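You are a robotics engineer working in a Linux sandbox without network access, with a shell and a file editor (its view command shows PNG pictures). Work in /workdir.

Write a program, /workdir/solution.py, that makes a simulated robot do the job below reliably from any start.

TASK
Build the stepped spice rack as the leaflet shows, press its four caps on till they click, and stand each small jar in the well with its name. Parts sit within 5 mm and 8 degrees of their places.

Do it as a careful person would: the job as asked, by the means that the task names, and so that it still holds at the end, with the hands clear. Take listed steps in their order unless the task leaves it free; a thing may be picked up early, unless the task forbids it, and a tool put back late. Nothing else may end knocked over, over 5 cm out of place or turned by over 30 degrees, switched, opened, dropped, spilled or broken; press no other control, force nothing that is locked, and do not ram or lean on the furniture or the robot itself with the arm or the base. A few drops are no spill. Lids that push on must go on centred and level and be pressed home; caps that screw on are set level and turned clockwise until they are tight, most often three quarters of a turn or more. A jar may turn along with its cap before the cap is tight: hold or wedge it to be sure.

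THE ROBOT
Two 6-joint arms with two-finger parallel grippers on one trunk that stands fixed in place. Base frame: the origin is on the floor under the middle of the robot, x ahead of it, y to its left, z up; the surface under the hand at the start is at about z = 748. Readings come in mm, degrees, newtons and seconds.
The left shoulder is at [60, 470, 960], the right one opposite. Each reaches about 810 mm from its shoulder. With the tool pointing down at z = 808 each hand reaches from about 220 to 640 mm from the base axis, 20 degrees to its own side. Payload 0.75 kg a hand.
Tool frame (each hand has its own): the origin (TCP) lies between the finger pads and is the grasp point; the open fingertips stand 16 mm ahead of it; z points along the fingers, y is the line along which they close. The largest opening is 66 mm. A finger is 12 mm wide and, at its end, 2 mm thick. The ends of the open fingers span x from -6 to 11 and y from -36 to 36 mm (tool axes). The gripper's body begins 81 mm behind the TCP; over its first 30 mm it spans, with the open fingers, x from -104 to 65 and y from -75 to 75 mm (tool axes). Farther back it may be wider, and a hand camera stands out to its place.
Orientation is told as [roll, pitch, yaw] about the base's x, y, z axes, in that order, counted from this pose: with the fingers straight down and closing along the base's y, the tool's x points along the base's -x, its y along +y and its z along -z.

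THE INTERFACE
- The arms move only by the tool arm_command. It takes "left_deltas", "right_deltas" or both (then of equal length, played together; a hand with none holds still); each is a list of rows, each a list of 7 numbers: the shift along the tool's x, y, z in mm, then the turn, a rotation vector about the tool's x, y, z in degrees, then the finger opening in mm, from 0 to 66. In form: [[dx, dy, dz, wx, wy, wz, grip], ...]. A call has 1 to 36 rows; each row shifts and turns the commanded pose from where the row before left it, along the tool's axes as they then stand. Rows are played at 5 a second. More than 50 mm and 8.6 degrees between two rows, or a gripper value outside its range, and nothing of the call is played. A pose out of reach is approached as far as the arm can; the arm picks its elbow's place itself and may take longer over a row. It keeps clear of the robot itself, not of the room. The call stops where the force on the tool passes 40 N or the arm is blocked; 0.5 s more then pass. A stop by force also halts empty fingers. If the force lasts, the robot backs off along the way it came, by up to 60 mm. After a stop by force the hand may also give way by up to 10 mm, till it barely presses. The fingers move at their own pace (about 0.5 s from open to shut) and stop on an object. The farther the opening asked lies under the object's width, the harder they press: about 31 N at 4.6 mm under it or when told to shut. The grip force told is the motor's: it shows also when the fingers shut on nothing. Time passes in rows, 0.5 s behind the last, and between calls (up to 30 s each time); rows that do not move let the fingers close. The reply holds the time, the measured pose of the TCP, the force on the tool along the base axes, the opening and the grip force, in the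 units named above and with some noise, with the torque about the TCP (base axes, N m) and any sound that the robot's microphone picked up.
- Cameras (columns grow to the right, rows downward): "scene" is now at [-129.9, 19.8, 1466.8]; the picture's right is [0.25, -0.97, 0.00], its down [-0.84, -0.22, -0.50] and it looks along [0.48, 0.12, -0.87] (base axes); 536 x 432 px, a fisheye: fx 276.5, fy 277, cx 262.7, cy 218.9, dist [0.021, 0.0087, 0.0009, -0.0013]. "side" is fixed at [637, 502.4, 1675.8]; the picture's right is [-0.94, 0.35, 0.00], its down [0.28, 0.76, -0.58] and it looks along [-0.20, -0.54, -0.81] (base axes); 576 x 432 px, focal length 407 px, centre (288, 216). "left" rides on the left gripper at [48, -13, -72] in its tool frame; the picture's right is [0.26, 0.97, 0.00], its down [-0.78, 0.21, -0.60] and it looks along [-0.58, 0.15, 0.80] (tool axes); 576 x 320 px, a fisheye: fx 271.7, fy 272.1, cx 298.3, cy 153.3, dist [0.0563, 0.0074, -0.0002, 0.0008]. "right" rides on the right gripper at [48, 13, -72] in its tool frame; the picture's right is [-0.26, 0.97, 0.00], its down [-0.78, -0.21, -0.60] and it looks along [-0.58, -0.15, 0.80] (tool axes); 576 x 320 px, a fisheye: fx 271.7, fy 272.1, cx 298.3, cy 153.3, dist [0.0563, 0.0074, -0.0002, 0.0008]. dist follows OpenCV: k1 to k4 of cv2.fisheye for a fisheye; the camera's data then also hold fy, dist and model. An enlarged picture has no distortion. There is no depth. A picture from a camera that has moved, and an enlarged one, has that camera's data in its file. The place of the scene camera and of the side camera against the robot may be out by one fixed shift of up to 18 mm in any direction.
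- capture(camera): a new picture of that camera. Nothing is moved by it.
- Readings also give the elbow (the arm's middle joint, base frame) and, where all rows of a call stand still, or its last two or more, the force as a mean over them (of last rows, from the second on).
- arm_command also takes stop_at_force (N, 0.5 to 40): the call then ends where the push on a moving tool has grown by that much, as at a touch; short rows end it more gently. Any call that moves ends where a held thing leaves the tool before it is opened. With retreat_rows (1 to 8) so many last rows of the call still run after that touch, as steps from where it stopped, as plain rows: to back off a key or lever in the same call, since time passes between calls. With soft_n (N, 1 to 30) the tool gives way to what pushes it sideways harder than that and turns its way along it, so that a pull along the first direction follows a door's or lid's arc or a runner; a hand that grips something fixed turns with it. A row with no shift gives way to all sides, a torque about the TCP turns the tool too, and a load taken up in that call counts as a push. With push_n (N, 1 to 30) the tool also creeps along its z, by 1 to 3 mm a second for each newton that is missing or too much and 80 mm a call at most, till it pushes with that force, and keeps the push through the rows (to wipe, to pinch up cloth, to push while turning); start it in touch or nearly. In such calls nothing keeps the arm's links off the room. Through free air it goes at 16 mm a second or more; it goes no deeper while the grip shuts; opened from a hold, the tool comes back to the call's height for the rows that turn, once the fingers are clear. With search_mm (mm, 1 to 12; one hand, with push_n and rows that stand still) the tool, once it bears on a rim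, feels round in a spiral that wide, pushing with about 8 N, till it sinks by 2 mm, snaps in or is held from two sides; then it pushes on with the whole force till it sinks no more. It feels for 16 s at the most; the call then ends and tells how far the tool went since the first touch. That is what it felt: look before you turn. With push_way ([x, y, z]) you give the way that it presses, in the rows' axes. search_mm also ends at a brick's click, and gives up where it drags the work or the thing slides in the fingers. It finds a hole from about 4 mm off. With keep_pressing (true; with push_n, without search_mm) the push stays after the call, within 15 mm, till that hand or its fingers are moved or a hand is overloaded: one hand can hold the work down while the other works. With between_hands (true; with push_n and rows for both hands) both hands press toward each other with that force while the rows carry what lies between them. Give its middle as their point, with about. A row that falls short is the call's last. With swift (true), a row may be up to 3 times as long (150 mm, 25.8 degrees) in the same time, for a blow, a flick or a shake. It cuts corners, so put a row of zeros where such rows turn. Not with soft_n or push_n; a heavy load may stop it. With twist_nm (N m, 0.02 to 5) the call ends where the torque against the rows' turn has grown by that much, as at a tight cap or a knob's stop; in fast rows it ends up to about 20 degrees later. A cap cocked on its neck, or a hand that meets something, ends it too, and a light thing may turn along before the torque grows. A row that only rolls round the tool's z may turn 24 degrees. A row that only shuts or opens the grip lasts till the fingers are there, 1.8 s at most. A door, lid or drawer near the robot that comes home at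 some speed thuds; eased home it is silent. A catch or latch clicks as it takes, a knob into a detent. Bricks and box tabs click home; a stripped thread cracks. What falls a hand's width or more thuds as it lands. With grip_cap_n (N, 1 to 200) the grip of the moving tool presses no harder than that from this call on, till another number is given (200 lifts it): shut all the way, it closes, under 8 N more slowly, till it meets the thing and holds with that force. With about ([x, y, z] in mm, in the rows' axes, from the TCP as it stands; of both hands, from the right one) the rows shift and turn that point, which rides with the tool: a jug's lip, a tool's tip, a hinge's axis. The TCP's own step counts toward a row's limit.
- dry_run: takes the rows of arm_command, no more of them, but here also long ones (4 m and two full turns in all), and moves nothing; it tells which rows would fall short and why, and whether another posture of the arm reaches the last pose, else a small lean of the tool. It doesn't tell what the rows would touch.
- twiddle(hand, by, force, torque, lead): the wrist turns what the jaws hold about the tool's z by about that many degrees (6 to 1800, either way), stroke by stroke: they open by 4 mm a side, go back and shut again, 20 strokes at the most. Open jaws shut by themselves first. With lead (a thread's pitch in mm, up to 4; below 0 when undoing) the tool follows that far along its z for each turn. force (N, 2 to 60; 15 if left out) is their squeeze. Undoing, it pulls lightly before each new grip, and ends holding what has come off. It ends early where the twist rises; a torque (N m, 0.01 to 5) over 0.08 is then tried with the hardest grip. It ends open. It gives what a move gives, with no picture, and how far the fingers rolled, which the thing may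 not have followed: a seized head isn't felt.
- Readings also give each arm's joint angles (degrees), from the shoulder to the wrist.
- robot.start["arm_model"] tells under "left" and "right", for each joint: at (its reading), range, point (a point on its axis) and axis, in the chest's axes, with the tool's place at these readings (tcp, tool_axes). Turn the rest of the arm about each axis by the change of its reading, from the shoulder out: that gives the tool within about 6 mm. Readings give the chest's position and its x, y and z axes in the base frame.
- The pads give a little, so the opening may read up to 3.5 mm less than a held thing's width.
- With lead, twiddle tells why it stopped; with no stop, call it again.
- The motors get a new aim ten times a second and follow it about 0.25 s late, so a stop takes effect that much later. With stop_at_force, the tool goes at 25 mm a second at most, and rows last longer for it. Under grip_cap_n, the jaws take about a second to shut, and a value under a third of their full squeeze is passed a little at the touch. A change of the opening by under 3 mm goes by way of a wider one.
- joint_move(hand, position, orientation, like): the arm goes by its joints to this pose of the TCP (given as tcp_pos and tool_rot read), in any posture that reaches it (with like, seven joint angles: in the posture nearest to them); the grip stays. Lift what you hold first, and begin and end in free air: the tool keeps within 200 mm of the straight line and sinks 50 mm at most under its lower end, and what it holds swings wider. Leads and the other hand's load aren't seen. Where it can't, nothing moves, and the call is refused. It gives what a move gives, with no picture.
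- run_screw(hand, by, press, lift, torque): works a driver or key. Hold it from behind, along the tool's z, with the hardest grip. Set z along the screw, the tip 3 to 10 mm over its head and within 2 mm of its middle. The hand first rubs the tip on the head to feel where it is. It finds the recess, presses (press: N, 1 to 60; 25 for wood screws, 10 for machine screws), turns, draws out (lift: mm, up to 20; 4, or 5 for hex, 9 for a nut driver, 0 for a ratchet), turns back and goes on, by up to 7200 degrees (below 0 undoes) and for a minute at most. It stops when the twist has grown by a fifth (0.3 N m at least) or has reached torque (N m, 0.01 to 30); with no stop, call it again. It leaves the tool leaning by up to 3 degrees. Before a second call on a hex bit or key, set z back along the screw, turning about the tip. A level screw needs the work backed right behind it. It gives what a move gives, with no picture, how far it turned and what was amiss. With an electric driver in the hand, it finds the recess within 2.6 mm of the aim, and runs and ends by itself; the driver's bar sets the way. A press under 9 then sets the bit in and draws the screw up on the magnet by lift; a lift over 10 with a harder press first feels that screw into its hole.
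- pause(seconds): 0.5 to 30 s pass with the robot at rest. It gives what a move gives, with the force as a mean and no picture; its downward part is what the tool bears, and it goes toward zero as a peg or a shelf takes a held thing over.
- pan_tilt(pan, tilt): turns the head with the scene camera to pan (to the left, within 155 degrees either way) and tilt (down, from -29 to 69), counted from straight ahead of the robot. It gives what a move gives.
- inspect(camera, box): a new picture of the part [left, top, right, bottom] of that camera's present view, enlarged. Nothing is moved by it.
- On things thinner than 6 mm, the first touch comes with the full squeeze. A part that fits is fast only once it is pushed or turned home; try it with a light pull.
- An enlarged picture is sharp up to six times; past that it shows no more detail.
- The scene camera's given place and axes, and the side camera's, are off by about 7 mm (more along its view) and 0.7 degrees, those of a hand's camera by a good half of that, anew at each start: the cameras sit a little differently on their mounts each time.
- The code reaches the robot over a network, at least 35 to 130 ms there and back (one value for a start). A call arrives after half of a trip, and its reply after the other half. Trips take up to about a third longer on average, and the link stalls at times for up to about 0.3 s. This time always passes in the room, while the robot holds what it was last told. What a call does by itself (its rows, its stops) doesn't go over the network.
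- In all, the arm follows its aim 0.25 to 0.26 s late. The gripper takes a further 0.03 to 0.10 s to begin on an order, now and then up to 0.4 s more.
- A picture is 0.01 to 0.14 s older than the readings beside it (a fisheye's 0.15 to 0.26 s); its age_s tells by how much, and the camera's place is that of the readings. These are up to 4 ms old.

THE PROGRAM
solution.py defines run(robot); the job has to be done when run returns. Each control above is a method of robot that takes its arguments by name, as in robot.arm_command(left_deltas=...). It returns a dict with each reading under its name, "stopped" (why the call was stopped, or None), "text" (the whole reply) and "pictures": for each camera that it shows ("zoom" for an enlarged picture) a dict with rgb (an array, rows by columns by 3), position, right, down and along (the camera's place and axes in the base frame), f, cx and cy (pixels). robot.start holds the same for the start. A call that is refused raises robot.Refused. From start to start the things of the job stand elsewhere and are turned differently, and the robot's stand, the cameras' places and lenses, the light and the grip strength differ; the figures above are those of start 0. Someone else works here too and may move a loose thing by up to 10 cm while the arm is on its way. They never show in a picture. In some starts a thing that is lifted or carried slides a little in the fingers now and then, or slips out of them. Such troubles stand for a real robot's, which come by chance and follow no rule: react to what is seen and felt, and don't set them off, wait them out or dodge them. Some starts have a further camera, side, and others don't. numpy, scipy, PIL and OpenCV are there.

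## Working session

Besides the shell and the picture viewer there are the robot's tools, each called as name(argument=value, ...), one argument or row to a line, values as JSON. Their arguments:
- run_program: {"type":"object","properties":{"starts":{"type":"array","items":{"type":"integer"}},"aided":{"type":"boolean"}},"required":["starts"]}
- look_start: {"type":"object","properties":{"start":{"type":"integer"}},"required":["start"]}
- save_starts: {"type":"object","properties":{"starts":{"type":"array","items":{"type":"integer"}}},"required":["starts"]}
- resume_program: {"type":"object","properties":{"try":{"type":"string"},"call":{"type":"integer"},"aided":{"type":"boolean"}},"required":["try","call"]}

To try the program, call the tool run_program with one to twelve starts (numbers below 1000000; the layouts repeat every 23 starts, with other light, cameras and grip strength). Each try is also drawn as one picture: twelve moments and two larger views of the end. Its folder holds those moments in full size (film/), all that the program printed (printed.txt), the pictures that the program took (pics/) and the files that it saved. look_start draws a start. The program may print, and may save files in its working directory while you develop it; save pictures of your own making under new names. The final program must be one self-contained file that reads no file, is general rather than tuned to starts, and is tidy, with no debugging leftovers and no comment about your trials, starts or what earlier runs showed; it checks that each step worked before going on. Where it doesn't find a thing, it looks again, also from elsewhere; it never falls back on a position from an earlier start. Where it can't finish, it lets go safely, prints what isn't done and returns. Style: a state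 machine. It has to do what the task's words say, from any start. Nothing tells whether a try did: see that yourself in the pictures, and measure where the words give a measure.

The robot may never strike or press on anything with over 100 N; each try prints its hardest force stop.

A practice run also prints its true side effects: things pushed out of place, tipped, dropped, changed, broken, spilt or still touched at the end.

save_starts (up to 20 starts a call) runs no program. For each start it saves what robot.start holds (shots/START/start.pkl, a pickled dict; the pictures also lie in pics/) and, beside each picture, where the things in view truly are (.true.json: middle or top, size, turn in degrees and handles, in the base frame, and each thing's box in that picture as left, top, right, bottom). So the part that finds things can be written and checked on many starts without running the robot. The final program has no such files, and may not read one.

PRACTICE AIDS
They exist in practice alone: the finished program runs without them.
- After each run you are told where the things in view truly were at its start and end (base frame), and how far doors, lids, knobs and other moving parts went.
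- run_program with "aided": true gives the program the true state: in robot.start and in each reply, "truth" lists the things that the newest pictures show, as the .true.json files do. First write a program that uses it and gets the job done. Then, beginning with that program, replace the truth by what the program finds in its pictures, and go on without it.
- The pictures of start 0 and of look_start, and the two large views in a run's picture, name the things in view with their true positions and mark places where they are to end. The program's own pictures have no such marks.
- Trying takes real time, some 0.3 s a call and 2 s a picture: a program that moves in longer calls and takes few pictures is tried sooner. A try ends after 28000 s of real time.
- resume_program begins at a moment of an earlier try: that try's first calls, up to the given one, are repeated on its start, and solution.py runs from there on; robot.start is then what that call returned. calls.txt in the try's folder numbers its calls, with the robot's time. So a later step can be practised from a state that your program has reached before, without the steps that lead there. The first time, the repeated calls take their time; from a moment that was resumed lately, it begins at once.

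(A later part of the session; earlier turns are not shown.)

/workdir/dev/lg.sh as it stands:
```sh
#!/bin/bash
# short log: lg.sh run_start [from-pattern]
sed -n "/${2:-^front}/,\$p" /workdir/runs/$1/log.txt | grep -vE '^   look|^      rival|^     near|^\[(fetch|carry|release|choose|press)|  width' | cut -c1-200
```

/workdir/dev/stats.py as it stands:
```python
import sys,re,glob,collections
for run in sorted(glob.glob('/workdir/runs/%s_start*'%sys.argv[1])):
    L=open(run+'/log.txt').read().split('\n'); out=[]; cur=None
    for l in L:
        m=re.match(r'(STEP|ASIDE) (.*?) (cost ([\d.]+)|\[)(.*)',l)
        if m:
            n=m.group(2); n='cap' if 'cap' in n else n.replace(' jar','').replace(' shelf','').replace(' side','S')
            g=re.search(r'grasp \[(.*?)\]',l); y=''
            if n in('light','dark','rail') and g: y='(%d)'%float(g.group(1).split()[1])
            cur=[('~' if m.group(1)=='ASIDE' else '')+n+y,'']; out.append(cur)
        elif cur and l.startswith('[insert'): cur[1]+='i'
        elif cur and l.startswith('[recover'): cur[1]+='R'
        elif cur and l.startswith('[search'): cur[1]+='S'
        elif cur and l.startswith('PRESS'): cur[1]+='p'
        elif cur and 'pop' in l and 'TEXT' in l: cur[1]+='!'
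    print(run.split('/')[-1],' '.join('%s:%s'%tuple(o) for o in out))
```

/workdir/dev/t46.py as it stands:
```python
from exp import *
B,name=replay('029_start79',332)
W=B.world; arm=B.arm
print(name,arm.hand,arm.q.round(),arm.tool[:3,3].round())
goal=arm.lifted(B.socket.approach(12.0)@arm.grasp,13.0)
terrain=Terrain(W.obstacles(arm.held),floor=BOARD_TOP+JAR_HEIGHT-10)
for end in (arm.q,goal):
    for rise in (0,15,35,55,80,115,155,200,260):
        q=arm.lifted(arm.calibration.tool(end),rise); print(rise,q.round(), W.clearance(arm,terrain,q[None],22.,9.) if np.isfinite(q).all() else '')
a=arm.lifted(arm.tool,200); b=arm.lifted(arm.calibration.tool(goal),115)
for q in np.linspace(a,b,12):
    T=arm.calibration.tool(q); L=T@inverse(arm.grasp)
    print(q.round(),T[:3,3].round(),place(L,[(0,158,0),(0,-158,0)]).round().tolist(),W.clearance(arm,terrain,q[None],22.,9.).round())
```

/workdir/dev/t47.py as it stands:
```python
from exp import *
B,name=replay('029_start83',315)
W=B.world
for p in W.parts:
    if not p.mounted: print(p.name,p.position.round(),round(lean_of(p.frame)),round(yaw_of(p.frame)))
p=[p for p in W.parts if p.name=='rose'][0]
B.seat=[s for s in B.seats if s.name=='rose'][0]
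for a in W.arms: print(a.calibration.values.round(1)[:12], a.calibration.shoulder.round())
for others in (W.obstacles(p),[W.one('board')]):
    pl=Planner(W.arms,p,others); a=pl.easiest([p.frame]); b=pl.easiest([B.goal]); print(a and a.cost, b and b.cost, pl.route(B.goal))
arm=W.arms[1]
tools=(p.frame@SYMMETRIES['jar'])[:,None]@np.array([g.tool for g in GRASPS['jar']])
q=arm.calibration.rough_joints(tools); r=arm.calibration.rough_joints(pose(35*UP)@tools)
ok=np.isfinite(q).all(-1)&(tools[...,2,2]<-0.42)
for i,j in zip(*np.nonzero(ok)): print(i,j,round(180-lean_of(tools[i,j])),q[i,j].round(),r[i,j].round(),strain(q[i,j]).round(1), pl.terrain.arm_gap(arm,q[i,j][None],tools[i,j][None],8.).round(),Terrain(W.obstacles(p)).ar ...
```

```bash
cd /workdir/dev; cat parts/p40_fitting.py; cat parts/p45_gripper.py
```

```text
# ----------------------------------------------------------------------------------------------
# Pictures, and the fitting of known outlines to the edges in them
# ----------------------------------------------------------------------------------------------

class View:
    """One picture with its lens; frame is the camera's pose (x right, y down, z ahead)."""

    def __init__(self, picture, frame=None):
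        self.rgb = np.ascontiguousarray(picture["rgb"][:, :, :3])
        self.height, self.width = self.rgb.shape[:2]
        self.focal = np.array([picture["f"], picture.get("fy", picture["f"])], float)
        self.centre = np.array([picture["cx"], picture["cy"]], float)
        self.fisheye = picture["dist"] if picture.get("model") == "fisheye" else None
        if self.fisheye is None:
            self.centre -= 0.5
        axes = np.array([picture["right"], picture["down"], picture["along"]], float).T
        left, _, right = np.linalg.svd(axes)
        self.told = pose(picture["position"], left @ right)
        self.frame = self.told if frame is None else frame
        self.tone = cv2.GaussianBlur(self.rgb.astype(np.float32) + 24.0, (0, 0), 0.7)
        self.screens = []

    @property
    def position(self):
        return self.frame[:3, 3]

    def project(self, points):
        local = (np.asarray(points, float) - self.position) @ self.frame[:3, :3]
        if self.fisheye is None:
            flat = local[..., :2] / np.maximum(local[..., 2:], 1e-3)
        else:
            radius = np.maximum(np.linalg.norm(local[..., :2], axis=-1, keepdims=True), 1e-9)
            angle = np.arctan2(radius, local[..., 2:])
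            bent = angle * np.polyval([*self.fisheye[::-1], 1.0], angle**2)
            flat = local[..., :2] * bent / radius
        return flat * self.focal + self.centre

    def rays(self, pixels):
        """World directions through pixels of an enlarged picture."""
        flat = (np.asarray(pixels, float) - self.centre) / self.focal
        return unit(np.concatenate([flat, np.ones_like(flat[..., :1])], -1) @ self.frame[:3, :3].T)

    def on_level(self, pixels, z):
        rays = self.rays(pixels)
        return self.position + rays * (z - self.position[2]) / rays[..., 2:]

    def inside(self, pixels, border=3.0):
        return ((pixels[..., 0] > border) & (pixels[..., 0] < self.width - 1 - border)
                & (pixels[..., 1] > border) & (pixels[..., 1] < self.height - 1 - border))

    def sees(self, points, bodies, margin=-0.25):
        """Which points are in the picture and hidden by no body."""
        seen = self.inside(self.project(points))
        for body, grown in [(b, margin) for b in bodies] + self.screens:
            if seen.any():
                into = inverse(body.frame)
                seen[seen] = ~body.shape.blocks(place(into, self.position),
                                                place(into, points[seen]), grown)
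        return seen

    def sample(self, image, pixels):
        grid = np.asarray(pixels, np.float32)
        flat = grid.reshape(-1, grid.shape[-2], 2) if grid.ndim > 2 else grid[None]
        values = cv2.remap(image, flat, None, cv2.INTER_LINEAR, borderMode=cv2.BORDER_REPLICATE)
        return values.reshape(grid.shape[:-1] + image.shape[2:])


def spread(shift=0.0, turn=0.0):
    """Six standard deviations as a matrix that maps unit normal numbers to a twist."""
    return np.diag(np.r_[np.broadcast_to(shift, 3), np.broadcast_to(turn, 3)].astype(float))


def own_spread(frame, shift=0.0, turn=0.0):
    """As spread, along the frame's own axes."""
    return np.kron(np.eye(2), frame[:3, :3]) @ spread(shift, turn)


class Unknown:
    """One rigid displacement to be found, shared by some bodies or views."""

    def __init__(self, members, scatter, centre=None):
        self.members = members if isinstance(members, list) else [members]
        self.scatter = scatter[:, np.abs(scatter).max(axis=0) > 0.0]
        self.centre = self.members[0].position.copy() if centre is None else np.array(centre)
        self.twist = np.zeros(6)
        self.covariance = self.scatter @ self.scatter.T


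class Fit:
    """Moves bodies and cameras until the bodies' outlines lie on edges in the pictures."""

    PITCH = 14.0
    NEAREST = 45.0
    EDGE_CONTRAST = 0.03
    EDGE_NOISE = 0.6

    def __init__(self, views, bodies, unknowns, screens=()):
        self.views, self.bodies, self.unknowns = views, bodies, unknowns
        self.screens = list(bodies) + list(screens)
        self.origin = {m: m.frame for u in unknowns for m in u.members}
        stops = np.cumsum([0] + [u.scatter.shape[1] for u in unknowns])
        self.slots = [slice(a, b) for a, b in zip(stops, stops[1:])]
        self.state = np.zeros(stops[-1])
        self.covariance = np.eye(stops[-1])
        self.owner, self.matched = np.zeros(0, int), np.zeros(0, bool)
        self.random = np.random.default_rng(0)

    def apply(self, state):
        self.state = state
        for member, frame in self.origin.items():
            member.frame = frame
        for unknown, slot in zip(self.unknowns, self.slots):
            unknown.twist = unknown.scatter @ state[slot]
            for member in unknown.members:
                member.frame = nudged(member.frame, unknown.twist, unknown.centre)

    def probes(self, view):
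        """Visible outline pieces: pixel, half length, normal, slope by state, and body."""
        points, halves, owner = [], [], []
        for index, body in enumerate(self.bodies):
            eye = place(inverse(body.frame), view.position)
            local, half = body.shape.outline(eye, view.focal[0], self.PITCH)
            points.append(place(body.frame, local))
            halves.append(half @ body.frame[:3, :3].T)
            owner.append(np.full(len(local), index))
        points, halves, owner = np.vstack(points), np.vstack(halves), np.concatenate(owner)
        keep = view.inside(view.project(points))
        keep &= np.linalg.norm(points - view.position, axis=1) > self.NEAREST
        points, halves, owner = points[keep], halves[keep], owner[keep]
        ends = np.vstack([points - halves, points + halves])
        ends += 1.2 * unit(view.position - ends)
        keep = view.sees(ends, self.screens).reshape(2, -1).all(axis=0)
        points, halves, owner = points[keep], halves[keep], owner[keep]
        pixels = view.project(points)
        along = view.project(points + halves) - pixels
        normal = unit(along[:, ::-1] * (1.0, -1.0))
        gain = np.stack([((view.project(points + step) - pixels) * normal).sum(axis=1) * 100.0
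                         for step in np.eye(3) * 0.01], axis=1)
        slope = np.zeros((len(points), len(self.state)))
        for unknown, slot in zip(self.unknowns, self.slots):
            share = np.array([b in unknown.members for b in self.bodies], float)[owner]
            share -= view in unknown.members
            lever = np.radians(np.cross(points - unknown.centre - unknown.twist[:3], gain))
            slope[:, slot] = share[:, None] * (np.c_[gain, lever] @ unknown.scatter)
        keep = np.linalg.norm(along, axis=1) > 0.7
        return pixels[keep], along[keep], normal[keep], slope[keep], owner[keep]

    def measure(self, reach=None):
        """Edge strength across every visible piece of outline, up to reach pixels away."""
        found = [(view, *self.probes(view)) for view in self.views]
        slope = np.vstack([f[4] for f in found])
        self.owner = np.concatenate([f[5] for f in found])
        self.matched = np.zeros(len(slope), bool)
        if len(slope) < 6:
            return None, None
        if reach is None:
            reach = int(np.clip(2.8 * np.percentile(np.linalg.norm(slope, axis=1), 85), 6, 110))
        across = np.arange(-reach - 1.0, reach + 2.0)[None, None, :, None]
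        lengthwise = np.linspace(-1.0, 1.0, 7)[None, :, None, None]
        strengths = []
        for view, pixels, along, normal, _, _ in found:
            if len(pixels):
                grid = (pixels[:, None, None] + lengthwise * along[:, None, None]
                        + across * normal[:, None, None])
                profile = view.sample(view.tone, grid).mean(axis=1)
                window = np.ones((1, 7))
                level = np.sqrt(cv2.dilate(profile, window) * cv2.erode(profile, window))[:, 1:-1]
                step = np.sqrt((((profile[:, 2:] - profile[:, :-2]) / level / 2) ** 2).mean(axis=2))
                strengths.append(step * view.inside(grid[:, 3, 1:-1], 1.0))
        return slope, np.vstack(strengths)

    def peaks(self, strength):
        """Merit of each local maximum of edge strength (else zero) and its exact offset."""
        before, here, after = strength[:, :-2], strength[:, 1:-1], strength[:, 2:]
        sharp = here - 0.7 * cv2.blur(strength, (9, 1))[:, 1:-1]
        merit = np.where((here >= before) & (here > after) & (sharp > 0.002),
                         sharp / (np.abs(sharp) + self.EDGE_CONTRAST / 3), 0.0)
        shift = 0.5 * (before - after) / np.minimum(before - 2 * here + after, -1e-9)
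        middle = (merit.shape[1] - 1) // 2
        return merit, np.arange(-middle, middle + 1) + np.clip(shift, -0.5, 0.5)

    def search(self, starts):
        """Wide search: many trial displacements, each drawn onto ever nearer edges."""
        slope, strength = self.measure()
        if slope is None:
            return
        merit, offset = self.peaks(strength)
        rows, middle = np.arange(len(slope)), (merit.shape[1] - 1) // 2
        gap = np.arange(-middle, middle + 1)[:, None] - np.arange(-middle, middle + 1)
        trials = np.vstack([np.zeros((1, len(self.state))),
                            self.random.normal(0.0, 1.1, (starts, len(self.state))) - self.state])
        first = min(max(middle / 6.0, 1.5), 9.0)
        for width, survivors in zip(np.geomspace(first, 1.0, 5), (120, 60, 30, 12, 1)):
            bell = np.exp(-0.5 * (gap / width) ** 2)
            mass = merit**2 @ bell
            pull = (merit**2 * offset) @ bell / np.maximum(mass, 1e-9)
            value = mass / (0.35 + mass)
            for refine in range(4):
                moved = trials @ slope.T
                at = np.clip(np.rint(moved).astype(int) + middle, 0, 2 * middle)
                weight = value[rows, at] * (np.abs(moved) <= middle)
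                score = weight.sum(axis=1) - 0.5 * ((trials + self.state) ** 2).sum(axis=1)
                keep = np.argsort(-score)[:survivors if refine == 3 else 200]
                trials, moved, at, weight = trials[keep], moved[keep], at[keep], weight[keep]
                if refine < 3:
                    weight = weight / width**2
                    normal = np.einsum("tp,pi,pj->tij", weight, slope, slope, optimize=True)
                    push = (weight * (pull[rows, at] - moved)) @ slope - trials - self.state
                    normal += np.eye(len(self.state))
                    trials = trials + 1.5 * np.linalg.solve(normal, push[..., None])[..., 0]
        self.apply(self.state + trials[0])

    def polish(self, widths):
        """Weighted least squares on the nearest edges."""
        slope, strength = self.measure(6)
        if slope is None:
            return
        merit, offset = self.peaks(strength)
        rows, change = np.arange(len(slope)), np.zeros(len(self.state))
        for width in widths:
            miss = offset - (slope @ change)[:, None]
            worth = merit * np.exp(-0.5 * (miss / width) ** 2)
            best = worth.argmax(axis=1)
            miss, weight = miss[rows, best], worth[rows, best] / self.EDGE_NOISE**2
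            normal = (slope.T * weight) @ slope + np.eye(len(change))
            change += np.linalg.solve(normal, slope.T @ (weight * miss) - self.state - change)
        self.matched = (np.abs(miss) < 1.2) & (merit[rows, best] > 0.3)
        self.slope, self.covariance = slope, np.linalg.inv(normal)
        self.apply(self.state + change)

    def run(self, starts=1500, rounds=1):
        """Fits from the given poses, and again from poses picked by chance while the fit is poor."""
        best = None
        for number in range(rounds):
            if number:
                self.apply(self.random.normal(0.0, 0.8, len(self.state)))
            if starts:
                self.search(starts)
            self.polish((2.5, 2.0, 1.5, 1.2))
            if best is None or self.evidence() > best[0]:
                best = self.evidence(), self.state
            if self.support()[0] > 0.72:
                break
        self.apply(best[1])
        self.polish((1.2, 1.0, 0.9))
        for unknown, slot in zip(self.unknowns, self.slots):
            unknown.covariance = unknown.scatter @ self.covariance[slot, slot] @ unknown.scatter.T
        return self

    def drop(self, unknown):
        """Takes one displacement back."""
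        state = self.state.copy()
        state[self.slots[self.unknowns.index(unknown)]] = 0.0
        self.apply(state)

    def support(self, *members):
        """The share of the visible outline that lies on edges, and how many pieces do."""
        chosen = self.matched[np.array([body in members or not members
                                        for body in self.bodies])[self.owner]]
        return (float(chosen.mean()) if len(chosen) else 0.0), int(chosen.sum())

    def weakest(self, unknown):
        """The support among those pieces that tell most about the least supported displacement."""
        if not self.matched.any():
            return 0.0
        slope = self.slope[:, self.slots[self.unknowns.index(unknown)]]
        told, borne = slope.T @ slope, slope[self.matched].T @ slope[self.matched]
        prior = np.eye(len(told))
        return float(np.linalg.eigvals(np.linalg.solve(told + prior, borne + prior)).real.min())

    def bears_out(self, unknown):
        share, count = self.support(*unknown.members)
        return share > 0.5 and count >= 6 and self.weakest(unknown) > 0.2

    def merit(self, unknown):
        """Ranks rival poses of some bodies."""
        share, count = self.support(*unknown.members)
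        return share * count / (count + 1.0) + 0.5 * self.weakest(unknown)

    def better_pose(self, unknown, frames):
        """The pose, fitted from one of these, that suits a body clearly better than its own."""
        body = unknown.members[0]
        own, others = body.frame, [other for other in self.screens if other is not body]
        best = self.merit(unknown) + 0.1, None
        log("      own %.2f" % best[0], "%.2f %d w%.2f" % (*self.support(body), self.weakest(unknown)))
        for frame in frames:
            body.frame = frame
            rival = Unknown(body, unknown.scatter, unknown.centre)
            fit = Fit(self.views, [body], [rival], others).run(200)
            log("      rival %.2f" % fit.merit(rival), "%.2f %d w%.2f" % (*fit.support(), fit.weakest(rival)), twist_between(own, body.frame).round(1).tolist()) if fit.merit(rival) > best[0] - 0.2 else 0  # DEV
            if fit.merit(rival) > best[0]:
                best = fit.merit(rival), body.frame
        body.frame = own
        return best[1]

    def evidence(self):
        """Ranks rival fits of the same pictures."""
        return self.matched.sum() - 0.5 * len(self.matched) - 0.2 * self.state @ self.state


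# ----------------------------------------------------------------------------------------------
# The gripper's form, in tool axes
# ----------------------------------------------------------------------------------------------

FULL_OPENING = 66.0
FINGERTIP = np.array([4.5, 0.0, 16.5])
LINK_RADIUS = 45.0
FINGER_SECTIONS = np.array([  # depth behind the tip, x from, x to, y from, y to
    (0.0, -1.0, 10.5, 0.0, 2.0), (16.0, -6.5, 13.0, 0.0, 8.2), (45.0, -17.0, 18.0, 0.0, 20.0),
    (64.0, -25.0, 30.0, 0.0, 27.0), (92.0, -25.0, 30.0, 0.0, 27.0)])
HAND_BOXES = (((-36, -75, -112), (30, 75, -77)), ((28, -32, -100), (66, 32, -67)),
              ((-114, -25, -140), (-60, 25, -86)), ((-62, -25, -130), (-30, 25, -90)),
              ((-40, -40, -240), (40, 40, -112)))


def finger_points(opening, depths, across=2):
    """Points around both fingers at these depths behind the tips: (finger, depth, point, xyz)."""
    depths = np.asarray(depths, float)
    x0, x1, y0, y1 = (np.interp(depths, FINGER_SECTIONS[:, 0], column)
                      for column in FINGER_SECTIONS.T[1:])
    points = np.array([[np.c_[x, side * (opening / 2 + y), FINGERTIP[2] - depths]
                        for x in np.linspace(x0, x1, across) for y in (y0, y1)]
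                       for side in (1, -1)])
    return points.transpose(0, 2, 1, 3)


def box_points(low, high, pitch):
    """Points about pitch apart on the faces of a box."""
    ticks = [np.linspace(a, b, math.ceil((b - a) / pitch) + 1) for a, b in zip(low, high)]
    grid = np.stack(np.meshgrid(*ticks), axis=-1).reshape(-1, 3)
    return grid[((grid == low) | (grid == high)).any(axis=1)]


def gripper_shape(opening, boxes):
    shape = Shape()
    for finger in finger_points(opening, FINGER_SECTIONS[:, 0]):
        for near, far in zip(finger, finger[1:]):
            shape.hull(np.vstack([near, far]))
    for low, high in boxes:
        shape.box(low, high, outlined=False)
    return shape
```

```bash
cd /workdir/dev; cp -r parts parts_029b; time python t46.py 2>&1 | tail -40; python t47.py 2>&1 | tail -30
```

```text
recover right [ 59.  29. 119. -65.  56. 145.] [ 392. -249.  809.]
0 [ 59.  29. 119. -65.  56. 145.] -42.72858472066423
15 [ 59.  26. 119. -64.  57. 142.] -27.72867910213745
35 [ 59.  23. 119. -62.  58. 139.] -7.728804951648044
55 [ 59.  20. 118. -60.  60. 136.] 12.271074667053199
80 [ 59.  17. 118. -58.  62. 131.] 37.27094213740588
115 [ 59.  12. 116. -56.  65. 125.] 72.27081436539163
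155 [ 59.   8. 113. -53.  69. 119.] 112.27078823148884
200 [ 59.   4. 108. -51.  74. 112.] 157.2709449579354
260 [ 59.   1. 101. -50.  81. 103.] 183.70735813165015
0 [ 16.  50.  47.  51.  73. -80.] 24.98613644581394
15 [ 16.  50.  45.  51.  74. -78.] 39.98638545492963
35 [ 16.  49.  42.  50.  76. -75.] 59.986759208068065
55 [ 16.  49.  38.  50.  79. -72.] 79.98718679624687
80 [ 16.  50.  33.  49.  82. -68.] 104.98774293505971
115 [ 16.  45.  34.  49.  84. -66.] 139.9880658515067
155 [ 16.  41.  35.  49.  87. -63.] 179.98842364457755
200 [ 16.  35.  36.  49.  90. -60.] 240.9981175709081
260 [ 16.  27.  38.  49.  94. -55.] 325.62406492193486
[ 59.   4. 108. -51.  74. 112.] [ 392. -249. 1009.] [[341.0, -220.0, 988.0], [616.0, -377.0, 988.0]] 157.0
[ 55.   8. 102. -42.  75.  96.] [ 403. -242.  997.] [[347.0, -217.0, 986.0], [625.0, -359.0, 937.0]] 117.0
[ 51.  12.  95. -33.  76.  80.] [ 414. -232.  987.] [[355.0, -213.0, 987.0], [631.0, -328.0, 885.0]] 64.0
[ 47.  15.  88. -24.  77.  63.] [ 427. -220.  980.] [[367.0, -209.0, 990.0], [633.0, -285.0, 838.0]] 17.0
[ 43.  19.  81. -15.  78.  47.] [ 443. -206.  975.] [[384.0, -205.0, 995.0], [632.0, -230.0, 801.0]] -94.0
[39. 23. 75. -6. 79. 31.] [ 461. -192.  975.] [[405.0, -204.0, 1000.0], [630.0, -165.0, 781.0]] -75.0
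[35. 27. 68.  3. 80. 15.] [ 482. -179.  978.] [[432.0, -204.0, 1005.0], [627.0, -97.0, 781.0]] -79.0
[31. 30. 61. 12. 81. -1.] [ 505. -168.  986.] [[462.0, -207.0, 1008.0], [626.0, -31.0, 803.0]] -57.0
[ 27.  34.  54.  22.  82. -17.] [ 530. -161.  998.] [[495.0, -211.0, 1012.0], [624.0, 24.0, 844.0]] -15.0
[ 23.  38.  47.  31.  82. -34.] [ 555. -159. 1013.] [[531.0, -216.0, 1016.0], [620.0, 64.0, 902.0]] 6.0
[ 20.  42.  41.  40.  83. -50.] [ 580. -163. 1033.] [[567.0, -223.0, 1023.0], [614.0, 85.0, 967.0]] 73.0
[ 16.  45.  34.  49.  84. -66.] [ 604. -173. 1055.] [[604.0, -232.0, 1034.0], [603.0, 84.0, 1034.0]] 140.0
rail [520. 293. 761.] 0 90
poppy [ 579. -274.  761.] 0 0
pepper [ 536. -197.  760.] 0 0
cinnamon [ 629. -127.  761.] 0 0
paprika [ 396. -325.  760.] 0 0
dill [ 493. -387.  748.] 0 0
turmeric [ 538. -117.  760.] 0 0
sumac [ 580. -397.  748.] 0 0
rose [ 756. -192.  749.] 0 0
curry [ 410. -267.  760.] 0 0
[-0.4 -0.7  0.7  0.4  1.  -2.3 -3.6 -7.1 -1.8  0.  -0.1  0.1] [ 56. 463. 958.]
[  1.5  -0.2  -0.2  -4.7  -1.3  -2.2 -12.9  -3.7  -4.3  -0.2  -0.3   0.3] [  47. -474.  956.]
None 0.9448087081922016 None
None 0.9448087081922016 None
0 9 60 [ 26.  75.  27. -45.  33.  63.] [ 26.  71.  29. -42.  35.  59.] inf [36.] [10.]
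0 21 60 [ 26.  79.  22. -44.  34.  61.] [ 26.  74.  26. -43.  35.  60.] inf [15.] [-11.]
1 9 60 [ 24.  69.  39. -40.  20.  53.] [ 24.  65.  40. -34.  22.  47.] inf [36.] [2.]
1 21 60 [ 23.  72.  36. -41.  20.  54.] [ 23.  68.  38. -36.  21.  49.] inf [15.] [-11.]
2 8 50 [20. 76. 19.  2. 37.  6.] [20. 74. 17.  2. 41.  5.] inf [53.] [53.]
2 9 60 [20. 67. 42. -5. 12. 13.] [20. 63. 43. -3. 15. 11.] inf [36.] [36.]
2 21 60 [20. 71. 40. -5. 12. 13.] [20. 66. 42. -3. 14. 11.] inf [15.] [15.]
3 9 60 [ 17.  68.  41.  43.  17. -41.] [ 17.  64.  42.  37.  19. -35.] inf [36.] [36.]
3 21 60 [ 17.  71.  38.  45.  16. -42.] [ 17.  67.  40.  40.  18. -37.] inf [15.] [15.]
4 9 60 [ 15.  72.  33.  55.  28. -57.] [ 14.  68.  34.  51.  30. -53.] inf [36.] [36.]
4 21 60 [ 15.  76.  29.  55.  28. -57.] [ 15.  71.  32.  52.  30. -54.] inf [15.] [15.]
18 16 60 [  26.   77.   27.  -49.   32. -113.] [  26.   72.   31.  -47.   33. -116.] inf [-25.] [-25.]
19 16 60 [  24.   72.   39.  -47.   18. -120.] [  24.   67.   41.  -41.   20. -125.] inf [-25.] [-69.]
20 16 60 [  21.   70.   43.   -8.    9. -164.] [  20.   66.   45.   -5.   12. -167.] inf [-25.] [-78.]
21 16 60 [ 17.  71.  41.  51.  15. 131.] [ 17.  66.  43.  45.  16. 138.] inf [-25.] [-78.]
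22 16 60 [ 14.  75.  33.  60.  27. 118.] [ 14.  70.  35.  57.  28. 121.] inf [-25.] [-69.]
real	0m1.737s
user	0m1.410s
sys	0m0.185s
```

```bash
cd /workdir/dev; python - <<'E'
import glob,re
for run in sorted(glob.glob('/workdir/runs/02[69]_start*')):
    cur=None; out=[]
    for l in open(run+'/log.txt'):
        if l.startswith('STEP') or l.startswith('ASIDE'): cur=l
        if cur and 'cap' in cur and 'STAYS' in l: out.append(l.split('STAYS')[1].strip().replace(' ',''))
    print(run[-11:],*out)
E
python stats.py 029; bash lg.sh 029_start13 'STEP left cap of the light' | head -150
```

```text
026_start30 [[1.3,0.6,0.1]] [[1.5,-0.2,-1.4]] [[-1.0,0.3,1.3]] [[0.8,-0.2,0.5]]
026_start37 [[-0.5,-0.0,-0.6]] [[0.6,0.6,-0.7]] [[0.5,0.4,-0.8]] [[0.9,0.3,0.5]]
026_start38 [[0.3,-0.6,1.0]] [[0.7,0.6,-0.9]] [[0.9,0.2,-0.9]] [[2.0,0.2,0.1]]
026_start46 [[2.1,0.4,0.6]] [[0.6,-0.4,-1.4]] [[-0.4,-0.4,1.5]] [[0.5,-0.3,1.2]]
026_start48 [[0.5,0.3,0.4]] [[-1.1,0.4,-0.9]] [[-0.1,0.1,0.8]] [[0.1,-0.1,1.0]]
026_start51 [[0.2,0.5,-1.0]] [[1.8,-0.1,-1.0]] [[0.2,0.2,-1.0]] [[0.6,-0.2,0.5]]
026_start62
026_start65 [[1.1,0.3,-0.4]] [[1.3,0.6,-0.3]] [[0.0,0.4,0.7]] [[-0.1,0.4,0.7]]
029_start13 [[1.7,0.7,-0.1]] [[0.9,-0.2,-1.2]] [[0.3,-0.1,-0.9]] [[-0.7,-0.8,-0.4]]
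029_start62 [[1.1,0.3,-0.6]] [[0.7,0.7,0.5]] [[0.4,0.3,0.3]] [[0.4,-0.3,1.3]]
029_start65 [[0.5,0.1,-0.3]] [[1.2,0.3,-0.5]] [[0.9,0.6,0.3]] [[0.4,0.6,0.8]]
029_start70 [[1.4,0.2,0.1]] [[1.2,0.5,-0.5]] [[0.4,0.5,0.9]] [[0.5,-0.0,-0.0]]
029_start76 [[1.7,-1.4,-0.9]] [[1.6,0.1,-0.9]] [[-0.3,0.2,1.1]] [[1.1,-0.6,0.4]]
029_start78 [[1.2,0.4,0.4]] [[0.8,0.0,-1.2]] [[0.9,-0.2,-0.2]] [[0.6,-0.6,0.0]]
029_start79 [[0.7,0.1,0.5]] [[1.0,-0.2,-0.8]] [[0.3,-0.5,0.1]] [[0.6,-0.6,-0.0]]
029_start83 [[1.4,0.6,-0.5]] [[1.5,0.9,-0.3]] [[0.2,0.2,-0.6]] [[-0.2,0.3,1.3]]
029_start84 [[0.4,-1.7,0.9]] [[1.3,0.3,9.4]]
029_start90 [[0.6,0.7,-0.2]] [[-0.6,1.5,-0.6]] [[0.5,-0.2,-0.9]] [[-1.1,0.4,1.8]]
029_start13 leftS:i rightS:ii light(41):i dark(7):i cap:ip cap:ip cap: cap:ip cap:iiiR cap:iiiiii!iR cap:i!i!ii!ip! rail(82):i!!i!!!i!! rose:i sumac:i curry:i poppy: poppy:i cinnamon: cinnamon:i pepper:ii turmeric:i dill:i paprika:i salt:i
029_start62 leftS:i rightS: rightS:i light(41):i dark(-4): dark(72):i cap:ip cap:ip cap: cap:ip ~sumac: cap:ip rail(100):RS rail(100):i rail(100):i rail(100):i rose:i sumac:i curry: curry:ii poppy: poppy:iiiii cinnamon: cinnamon:i pepper:RS pepper:S pepper:S pepper:S pepper:S pepper:S pepper:S pepper:S pepper:S
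029_start65 leftS:i rightS: rightS:i light(41):i dark(4): dark(72):i cap: cap:ip cap:ip cap: cap:ip cap:ip rail(100):i rail(100):i rail(100):i rail(-100):i rail(-100):i rail(-100):i rail(97):i rail(97):i rail(97):i rail(-97):i rose:i sumac: sumac:i curry: curry:i poppy: poppy:iii cinnamon:ii pepper:i turmeric:i dill: dill:i paprika: paprika:ii salt: salt:i
029_start70 leftS:i rightS:i light(-2):i dark(38):i cap:ip cap:ip cap:ip cap:iRS cap:ip rail(67):i rose:i sumac:ii curry: curry:i poppy: poppy:i cinnamon: cinnamon:i pepper:i turmeric:i dill:RS dill:S dill:S dill:S dill:S dill:S dill:S dill:S dill:S
029_start76 leftS:i rightS:i light(52):i dark(-4): dark(87):i cap:ip cap:ip cap:ip cap:ip rail(73): rail(100):S rail(100):i rail(79):i rose:i sumac:i curry:i poppy:i cinnamon:i pepper:i turmeric:i dill:i paprika:i salt:i
029_start78 leftS:i rightS:iiiiiiiR rightS:iiiiiiiR rightS:iii ~cap:RSRSRSRS light(41):i dark(27):i cap: cap:ip cap:ip cap: cap:ip cap: cap:iip rail(100):ii rose:i sumac:S sumac:i curry:ii poppy:i cinnamon: cinnamon:i pepper:i turmeric:ii dill: dill:i paprika:i salt:i
029_start79 leftS:i rightS:i light(52):i ~rail: dark(-4):RS dark(-4): dark(-92):i cap:ip cap:ip cap: cap:ip cap:ip rail(-97): rail(100):R rail(100):R rail(100):R rail(-100):R rail(100):S rail(100):R rail(-100):R rail(100):R rail(100):R rail(100):R
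029_start83 leftS:i rightS: rightS:i light(18):i dark(-24): dark(41):i cap: cap:ip cap:ip cap: cap:ip cap:S cap:ip rail(82):iSSSSSSSSS
029_start84 leftS:S leftS:i rightS:i light(-44):i dark(4):i cap:ip cap:iip
029_start90 leftS:i rightS:i ~cap: light(18):i dark(41):i cap:ip cap:ip cap: cap:ipSSSSS cap:SS ~sumac: cap: cap: cap:ip rail(82):i rose:i sumac:i curry:S curry:i poppy: poppy:i cinnamon:S cinnamon:i pepper:i turmeric:i dill:i paprika:i salt:i
STEP left cap of the light shelf cost 7.5 [('left', 459.0, 150.0)] grasp [-2.  0. 23.] tilt 30
  before closing [ 4.34 -0.31  0.75  0.09  0.51 -0.12]
[insert call 152 t 388 cpu 233 real 1588]
  hover miss 0 [[0.9, -0.7, 0.8]]
  felt [[0.7, 1.3, 1.6]]
  IN? True [[0.9, 0.5, 1.0]]
[check call 158 t 396 cpu 233 real 1615]
  STAYS [[1.7, 0.7, -0.1]]
PRESS left cap of the light shelf left 0.0 {}
   TEXT heard: snap
  press 8.0 [ 0.82 -0.67  1.37] [-2.4  1.7 11.6]
STEP right cap of the light shelf cost 5.8 [('right', 461.0, -140.0)] grasp [ 4.  0. 22.] tilt 0
  before closing [ 1.39 -1.19  1.27 -0.2   0.21  0.17]
[insert call 176 t 426 cpu 238 real 1677]
  hover miss 0 [[-0.3, -1.3, -0.9]]
  hover miss 0 [[1.7, 1.1, 2.2]]
  hover miss 0 [[-0.0, 0.3, 0.6]]
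  felt [[1.2, -0.2, 0.6]]
  IN? True [[0.6, -0.4, 0.6]]
[check call 184 t 436 cpu 239 real 1702]
  STAYS [[0.9, -0.2, -1.2]]
PRESS right cap of the light shelf right 0.0 {'snap': 1}
  press 8.0 [ 0.3   0.01 -0.76] [ 3.3  2.2 10.4]
   TEXT heard: snap
  press 14.0 [ 0.21 -0.28 -1.65] [-2.8 -2.1 12.7]
STEP left cap of the dark shelf cost 11.9 [('right', 292.0, -6.0), ('left', 521.0, 151.0)] grasp [ 4.  0. 22.] tilt 10
  before closing [ 0.99  1.4  -0.38 -0.19 -0.05  0.11]
STEP left cap of the dark shelf cost 5.8 [('left', 521.0, 151.0)] grasp [ 2.  0. 23.] tilt 10
  before closing [ 1.28 -0.32 -0.66  0.02  0.01  0.19]
[insert call 214 t 498 cpu 247 real 1840]
  hover miss 0 [[0.6, -0.2, -0.1]]
  felt [[0.8, -0.9, 0.7]]
  IN? True [[0.6, -0.9, 0.9]]
   TEXT heard: snap
[check call 220 t 506 cpu 248 real 1864]
  STAYS [[0.3, -0.1, -0.9]]
PRESS left cap of the dark shelf left 0.1 {'snap': 3}
  press 8.0 [ 0.13 -1.08  2.3 ] [-3.1  0.6 12.4]
  press 14.0 [ 0.04 -0.19  2.2 ] [-7.9  6.6 14.4]
  press 20.0 [ 0.14 -0.69  2.11] [ 7.4 -5.3 22.8]
  press 26.0 [0.33 1.01 2.1 ] [-9.2  7.9 20.2]
STEP right cap of the dark shelf cost 5.8 [('right', 523.0, -140.0)] grasp [ 2.  0. 23.] tilt 10
  before closing [ 1.93  0.45  0.31 -0.23  0.21  0.  ]
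[insert call 240 t 542 cpu 252 real 1950]
      own 0.92 0.67 4 w0.58
[insert call 242 t 545 cpu 253 real 1963]
[insert call 244 t 547 cpu 254 real 1976]
[recover call 245 t 547 cpu 255 real 1982]
  rack [(1.0, [1.2, -0.6, -0.5]), (0.92, [1.8, -0.6, -0.5]), (0.92, [1.8, -0.6, -0.5])]
STEP right cap of the dark shelf cost 5.8 [('right', 524.0, -140.0)] grasp [ 4.  0. 22.] tilt 0
  before closing [ 0.82  0.27  0.25 -0.01  0.15  0.03]
[insert call 261 t 577 cpu 260 real 2065]
  hover miss 0 [[-0.2, 0.3, 0.8]]
  felt [[0.8, 1.2, 7.3]]
  IN? True [[2.5, -1.8, 8.1]]
[insert call 266 t 584 cpu 262 real 2098]
  hover miss 0 [[-0.7, 0.2, -0.9]]
  felt [[3.0, 3.1, 7.6]]
  IN? True [[4.0, 0.3, 7.9]]
[insert call 271 t 592 cpu 264 real 2129]
  hover miss 0 [[-0.7, 1.7, -0.7]]
  hover miss 0 [[-0.3, 0.2, -0.5]]
  felt [[1.1, 1.7, 7.9]]
  IN? True [[3.1, -0.3, 7.5]]
[insert call 277 t 600 cpu 266 real 2156]
  hover miss 0 [[-0.3, 0.9, -0.4]]
  felt [[2.3, 1.2, 7.5]]
  IN? True [[3.9, -0.8, 7.0]]
[insert call 282 t 608 cpu 268 real 2180]
  hover miss 0 [[-0.2, 1.0, 0.5]]
  hover miss 0 [[-0.4, -0.1, -0.8]]
  felt [[1.3, 2.0, 6.6]]
  IN? True [[3.5, 0.2, 7.0]]
[insert call 288 t 616 cpu 269 real 2201]
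  hover miss 0 [[-0.6, 1.7, 0.3]]
  hover miss 0 [[-0.1, -1.0, -0.4]]
  hover miss 0 [[0.5, -0.0, 0.9]]
   TEXT heard: pop
  felt [[0.7, 1.8, 6.8]]
  IN? True [[2.3, -0.6, 7.3]]
   TEXT heard: snap
[insert call 295 t 625 cpu 271 real 2231]
[recover call 295 t 625 cpu 271 real 2231]
  rack [(1.0, [0.7, -1.1, -0.2]), (0.44, [41.7, 0.2, 1.2]), (0.92, [1.2, -1.1, -0.2])]
STEP right cap of the dark shelf cost 7.0 [('right', 525.0, -140.0)] grasp [ 6.  0. 21.] tilt 10
  before closing [-0.69  0.53 -0.29  0.23 -0.25  0.07]
[insert call 313 t 664 cpu 278 real 2335]
  hover miss 0 [[-0.8, 1.3, -0.0]]
  hover miss 0 [[0.1, -1.0, -1.6]]
  hover miss 0 [[0.0, 0.3, -1.1]]
   TEXT heard: pop
  felt [[0.0, 2.8, 7.0]]
  IN? True [[1.8, -1.1, 7.1]]
   TEXT heard: snap
[insert call 320 t 673 cpu 280 real 2363]
  hover miss 0 [[-1.3, 2.2, 1.5]]
  hover miss 0 [[-0.1, -1.0, -1.8]]
  hover miss 0 [[-0.1, -0.4, -1.1]]
   TEXT heard: pop
  felt [[2.5, 3.2, 6.5]]
  IN? True [[4.2, -0.1, 7.2]]
   TEXT heard: snap
[insert call 327 t 682 cpu 281 real 2390]
  hover miss 0 [[-0.6, 0.8, -0.2]]
  felt [[-0.5, 2.8, 6.0]]
  IN? True [[0.9, 1.8, 6.3]]
[insert call 332 t 688 cpu 283 real 2414]
  hover miss 0 [[1.1, -0.5, 1.6]]
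  hover miss 0 [[-0.0, 0.5, 0.5]]
   TEXT heard: pop
  felt [[1.4, 1.6, 6.9]]
  IN? True [[2.8, -1.9, 7.7]]
   TEXT heard: snap
[insert call 338 t 696 cpu 284 real 2438]
  hover miss 0 [[1.0, 1.8, 3.4]]
  hover miss 0 [[0.1, 0.0, -0.8]]
  felt [[-1.9, 3.4, -0.2]]
  IN? True [[-0.4, 1.4, -0.0]]
[check call 345 t 704 cpu 285 real 2460]
  STAYS [[-0.7, -0.8, -0.4]]
PRESS right cap of the dark shelf right 0.0 {'snap': 7, 'pop': 4}
   TEXT heard: snap
  press 8.0 [-0.57  1.4  -1.67] [11.5  8.8 13.5]
   TEXT heard: pop
   TEXT heard: snap
STEP rail cost 7.0 [('left', 566.0, 5.0)] grasp [-0. 82. 23.] tilt 40
      own 1.25 0.80 71 w0.73
  before closing [ 0.83  0.62  1.65 -0.26 -0.08 -0.41]
[insert call 363 t 743 cpu 292 real 2550]
      own 1.40 0.95 77 w0.73
[tap call 365 t 743 cpu 297 real 2573]
  tap 0.0 21.1 [[4.3, -1.6, 20.2], [3.4, -1.8, 23.8]]
   TEXT heard: pop
  tap 0.8 18.8 [[2.8, -0.0, 18.5], [2.5, -0.3, 19.6]]
   TEXT heard: snap
  tap -0.8 18.9 [[3.2, -2.8, 18.1], [3.1, -3.0, 21.2]]
  tap 1.6 18.7 [[2.2, -0.8, 18.3], [1.9, -1.0, 19.9]]
  tap -1.6 18.9 [[4.1, -2.4, 18.5], [3.2, -2.7, 20.1]]
  tap 0.4 18.9 [[3.5, 0.3, 18.7], [3.1, 0.0, 19.3]]
  tap -0.4 18.9 [[3.6, -1.6, 18.5], [4.2, -1.8, 20.1]]
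  tap 2.4 18.8 [[2.8, -0.8, 18.1], [2.3, -1.1, 20.7]]
   TEXT heard: pop
   TEXT heard: snap
  tap -2.4 18.5 [[4.1, -2.8, 18.2], [2.8, -3.1, 19.3]]
[insert call 392 t 776 cpu 298 real 2664]
      own 1.25 0.99 75 w0.36
[tap call 395 t 785 cpu 305 real 2708]
  tap 0.0 20.8 [[4.6, -0.7, 20.0], [5.3, -1.0, 23.4]]
   TEXT heard: pop
  tap 0.8 21.0 [[4.3, -0.2, 20.2], [4.2, -0.5, 23.6]]
```

```bash
cd /workdir/dev; sed -n '/insert call 240 /,/PRESS right cap of the dark/p' ../runs/029_start13/log.txt | grep -v rival | cut -c1-220 | head -90; cat mont.py
```

```text
[insert call 240 t 542 cpu 252 real 1950]
      own 0.92 0.67 4 w0.58
   look 63 sup 0.80 235 | cap 0.67 4 w0.58 (0.7 0.4 1.6 -0.2 0.2 0) | plinth 0.92 56 w0.85 (-0.5 0.5 0 0 0 0.5) | side 0.80 8 w0.80 (-0.8 -0.1 0 0.2 0 0) | cam (-0.9 1.0 -1.6 -0.2 0 0.2)
[insert call 242 t 545 cpu 253 real 1963]
   look 64 sup 0.82 246 | cap 1.00 4 w1.00 (0.8 0.4 2.1 0 0.5 0) | plinth 0.93 66 w0.87 (-0.5 0 0 0 0 0.2) | side 0.83 10 w0.81 (-0.7 -0.1 0 0.2 0 0) | cam (-0.3 0.2 0 0 -0.1 0)
[insert call 244 t 547 cpu 254 real 1976]
   look 65 sup 0.81 248 | cap 1.00 4 w1.00 (0.8 0.4 1.8 0 -0.1 0) | plinth 0.96 68 w0.92 (0.1 0.1 0 0 0 0) | side 1.00 12 w1.00 (-0.7 -0.1 0 0.2 0 0) | cam (0 -0.1 0.1 0 -0.1 0)
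[recover call 245 t 547 cpu 255 real 1982]
  rack [(1.0, [1.2, -0.6, -0.5]), (0.92, [1.8, -0.6, -0.5]), (0.92, [1.8, -0.6, -0.5])]
[carry call 248 t 552 cpu 257 real 1997]
   look 66 sup 0.78 71 | cap 1.00 5 w1.00 (-0.3 0.7 1.5 1.2 0.7 0) | cam (0.8 0.7 0.1 -0.1 0 0.1)
   look 67 sup 0.77 182 | cap 0.94 29 w0.92 (0.7 -0.6 -0.5 0 0 0) | cam (-0.3 -0.4 0 0.1 0.1 -0.1)
[choose call 254 t 564 cpu 258 real 2033]
STEP right cap of the dark shelf cost 5.8 [('right', 524.0, -140.0)] grasp [ 4.  0. 22.] tilt 0
[fetch call 254 t 564 cpu 258 real 2033]
   look 68 sup 0.81 140 | cap 0.90 27 w0.84 (0.1 -0.1 -0.7 0 0 0) | cam (0.3 -0.1 -0.1 -0.1 0 0)
     near pepper 0.88 of 34 [-0.55 -0.11  0.  ]
   look 69 sup 0.81 89 | cap 0.86 25 w0.80 (0.2 0.5 -0.1 0 0 0) | cam (0.1 0.3 0.4 -0.1 -0.3 0.1)
  before closing [ 0.82  0.27  0.25 -0.01  0.15  0.03]
  width 16.8
[carry call 260 t 573 cpu 259 real 2055]
[insert call 261 t 577 cpu 260 real 2065]
   look 70 sup 0.84 321 | cap 0.92 12 w0.74 (0 0.3 0.9 -0.5 0.7 0) | plinth 0.87 173 w0.75 (-0.3 -0.2 0 0 0 0.2) | side 0.89 16 w0.89 (-0.8 0 0 0 0 0) | cam (-0.6 -0.6 -0.7 0.2 0.1 -0.2)
  hover miss 0 [[-0.2, 0.3, 0.8]]
  felt [[0.8, 1.2, 7.3]]
   look 71 sup 0.76 198 | cap 0.92 12 w0.74 (0.1 -0.2 0.3 -0.6 1.8 0) | plinth 0.78 113 w0.72 (-0.1 2.1 0 0 0 0) | side 0.88 22 w0.62 (-0.6 0 0 -0.2 0 0) | cam (-0.3 0.1 0 0 0 0)
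  IN? True [[2.5, -1.8, 8.1]]
[insert call 266 t 584 cpu 262 real 2098]
   look 72 sup 0.81 232 | cap 1.00 13 w1.00 (-0.1 0 0.6 0 1.1 0) | plinth 0.84 121 w0.73 (0.1 -2.3 0 0 0 -0.1) | side 0.89 16 w0.75 (-0.6 0.1 0 -0.2 0 0) | cam (0.2 -0.3 -0.3 0 -0.1 0)
  hover miss 0 [[-0.7, 0.2, -0.9]]
  felt [[3.0, 3.1, 7.6]]
   look 73 sup 0.76 200 | cap 0.86 12 w0.71 (-0.2 -0.3 0.6 -0.6 3.9 0) | plinth 0.76 113 w0.50 (0.1 0.5 0 0 0 0) | side 0.83 19 w0.25 (-0.6 0.2 0 -0.5 0 0) | cam (-0.8 -0.5 -0.3 0.1 -0.1 0)
  IN? True [[4.0, 0.3, 7.9]]
[insert call 271 t 592 cpu 264 real 2129]
   look 74 sup 0.89 254 | cap 1.00 14 w1.00 (-0.5 0.4 0 1.0 1.6 0) | plinth 0.96 148 w0.88 (0 -1.0 0 0 0 0.1) | side 0.87 13 w0.63 (-0.9 0 0 -0.1 0 0) | cam (0 -0.1 0.2 0 -0.1 0)
  hover miss 0 [[-0.7, 1.7, -0.7]]
  hover miss 0 [[-0.3, 0.2, -0.5]]
  felt [[1.1, 1.7, 7.9]]
   look 75 sup 0.86 226 | cap 0.92 12 w0.73 (0.1 -0.2 -0.1 -0.4 0.5 0) | plinth 0.92 139 w0.75 (0 0.2 0 0 0 0) | side 0.75 18 w0.60 (-0.7 0 0 -0.2 0 -0.1) | cam (0.2 -0.8 -0.8 0.1 0.1 0)
  IN? True [[3.1, -0.3, 7.5]]
[insert call 277 t 600 cpu 266 real 2156]
   look 76 sup 0.89 252 | cap 0.92 12 w0.68 (-0.5 0.5 -0.4 0.7 1.3 0) | plinth 0.97 152 w0.88 (0.1 -0.4 0 0 0 0.1) | side 0.90 19 w0.80 (-1.0 0 0 -0.1 0 0) | cam (-0.2 0.4 0.7 -0.1 -0.1 0)
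  hover miss 0 [[-0.3, 0.9, -0.4]]
  felt [[2.3, 1.2, 7.5]]
   look 77 sup 0.83 202 | cap 0.92 12 w0.86 (-0.2 0.1 -0.3 0.6 0.9 0) | plinth 0.87 123 w0.65 (-0.1 0.4 0 0 0 0) | side 0.54 13 w0.41 (-0.6 0.1 0 -0.5 0 0) | cam (-0.1 -0.7 -0.5 0.1 0 0)
  IN? True [[3.9, -0.8, 7.0]]
[insert call 282 t 608 cpu 268 real 2180]
   look 78 sup 0.87 211 | cap 0.92 12 w0.79 (0 0.2 -0.3 0.6 -0.3 0) | plinth 0.95 127 w0.76 (0.1 -0.3 0 0 0 0.1) | side 0.71 12 w0.41 (-0.6 0 0 -0.3 0 0) | cam (0.5 0.6 0.5 -0.1 0 0)
  hover miss 0 [[-0.2, 1.0, 0.5]]
  hover miss 0 [[-0.4, -0.1, -0.8]]
  felt [[1.3, 2.0, 6.6]]
   look 79 sup 0.82 177 | cap 0.92 11 w0.76 (-0.2 0.1 0 0.2 1.4 0) | plinth 0.87 99 w0.67 (-0.1 1.2 0 0 0 -0.1) | side 0.68 15 w0.42 (-0.5 0 0 -0.5 0 -0.1) | cam (-0.2 -0.2 -0.1 0 0 0)
  IN? True [[3.5, 0.2, 7.0]]
[insert call 288 t 616 cpu 269 real 2201]
   look 80 sup 0.88 207 | cap 0.92 11 w0.76 (0.1 0.1 -0.1 0.3 -0.1 0) | plinth 0.95 121 w0.78 (0.1 -0.6 0 0 0 0) | side 0.57 8 w0.48 (-0.6 -0.1 0 0.1 0 0) | cam (0.2 0.5 0 0 0.1 0)
  hover miss 0 [[-0.6, 1.7, 0.3]]
  hover miss 0 [[-0.1, -1.0, -0.4]]
  hover miss 0 [[0.5, -0.0, 0.9]]
   TEXT heard: pop
  felt [[0.7, 1.8, 6.8]]
   look 81 sup 0.81 166 | cap 0.91 10 w0.67 (-0.1 0 0 0.1 0.4 0) | plinth 0.85 90 w0.62 (-0.1 1.6 0 0 0 0) | side 0.38 6 w0.45 (-0.5 -0.2 0 0.9 0 0) | cam (-0.3 0.2 0 0 -0.1 0)
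  IN? True [[2.3, -0.6, 7.3]]
   TEXT heard: snap
[insert call 295 t 625 cpu 271 real 2231]
[recover call 295 t 625 cpu 271 real 2231]
  rack [(1.0, [0.7, -1.1, -0.2]), (0.44, [41.7, 0.2, 1.2]), (0.92, [1.2, -1.1, -0.2])]
[carry call 298 t 628 cpu 274 real 2245]
   look 82 sup 0.75 66 | cap 1.00 13 w1.00 (-0.2 0.6 0 1.9 0.6 0) | cam (-0.7 1.3 1.2 0 0 0.1)
   look 83 sup 0.79 89 | cap 0.90 27 w0.81 (-0.2 1.3 -0.7 0 0 0) | cam (0.2 -0.2 0 0 0 0)
[choose call 305 t 646 cpu 276 real 2299]
STEP right cap of the dark shelf cost 7.0 [('right', 525.0, -140.0)] grasp [ 6.  0. 21.] tilt 10
[fetch call 305 t 646 cpu 276 real 2300]
   look 84 sup 0.73 81 | cap 0.83 25 w0.77 (-0.1 -0.7 -0.5 0 0 0) | cam (0.1 0.4 -0.1 -0.4 0.2 0)
     near paprika 0.00 of 0 [0. 0. 0.]
     near salt 0.65 of 40 [ 0.   -0.02  0.  ]
   look 85 sup 0.75 67 | cap 0.78 28 w0.66 (-0.2 -0.2 0.1 0 0 0) | cam (0.1 -0.1 0 0 0 -0.1)
  before closing [-0.69  0.53 -0.29  0.23 -0.25  0.07]
  width 16.9
[carry call 312 t 656 cpu 277 real 2322]
[insert call 313 t 664 cpu 278 real 2335]
   look 86 sup 0.83 170 | cap 0.93 13 w0.75 (-0.3 1.0 0.8 2.2 1.7 0) | plinth 0.85 79 w0.66 (-0.6 -0.5 0 0 0 0.1) | side 0.81 34 w0.56 (-0.4 -0.1 0 -0.3 0 0) | cam (0.1 0.1 -0.7 0.1 -0.2 0)
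  hover miss 0 [[-0.8, 1.3, -0.0]]
  hover miss 0 [[0.1, -1.0, -1.6]]
  hover miss 0 [[0.0, 0.3, -1.1]]
   TEXT heard: pop
  felt [[0.0, 2.8, 7.0]]
   look 87 sup 0.80 142 | cap 1.00 13 w1.00 (-0.2 0.1 -0.2 0.7 0.8 0) | plinth 0.76 65 w0.56 (-0.1 0 0 0 0 0.1) | side 0.73 35 w0.48 (-0.5 -0.3 0 -1.8 0 0) | cam (0 -0.1 0 -0.1 0 0)
  IN? True [[1.8, -1.1, 7.1]]
   TEXT heard: snap
[insert call 320 t 673 cpu 280 real 2363]
import sys,cv2,numpy as np
def mont(files,cols,out,scale=1.0,label=True):
    ims=[cv2.imread(f) if isinstance(f,str) else f for f in files]
    ims=[cv2.resize(i,None,fx=scale,fy=scale,interpolation=cv2.INTER_CUBIC if scale>1 else cv2.INTER_AREA) for i in ims]
    h=max(i.shape[0] for i in ims);w=max(i.shape[1] for i in ims)
    rows=(len(ims)+cols-1)//cols
    M=np.zeros((rows*h,cols*w,3),np.uint8)
    for k,i in enumerate(ims):
        if label and isinstance(files[k],str):
            t=files[k].split('/'); t=t[-1][:-4]+(' '+t[-3][-10:] if len(t)>2 else '')
            cv2.putText(i,t,(2,12),0,0.45,(0,0,0),3);cv2.putText(i,t,(2,12),0,0.45,(0,255,255),1)
        M[k//cols*h:k//cols*h+i.shape[0],k%cols*w:k%cols*w+i.shape[1]]=i
    cv2.imwrite(out,M)
if __name__=='__main__':
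    mont(sys.argv[4:],int(sys.argv[2]),sys.argv[1],float(sys.argv[3]))
```

```bash
cd /workdir/runs/029_start13; python /workdir/dev/mont.py /workdir/v/a.png 2 1.5 fit063.jpg fit070.jpg fit071.jpg fit074.jpg fit075.jpg fit086.jpg
```

```text
(no output)
```

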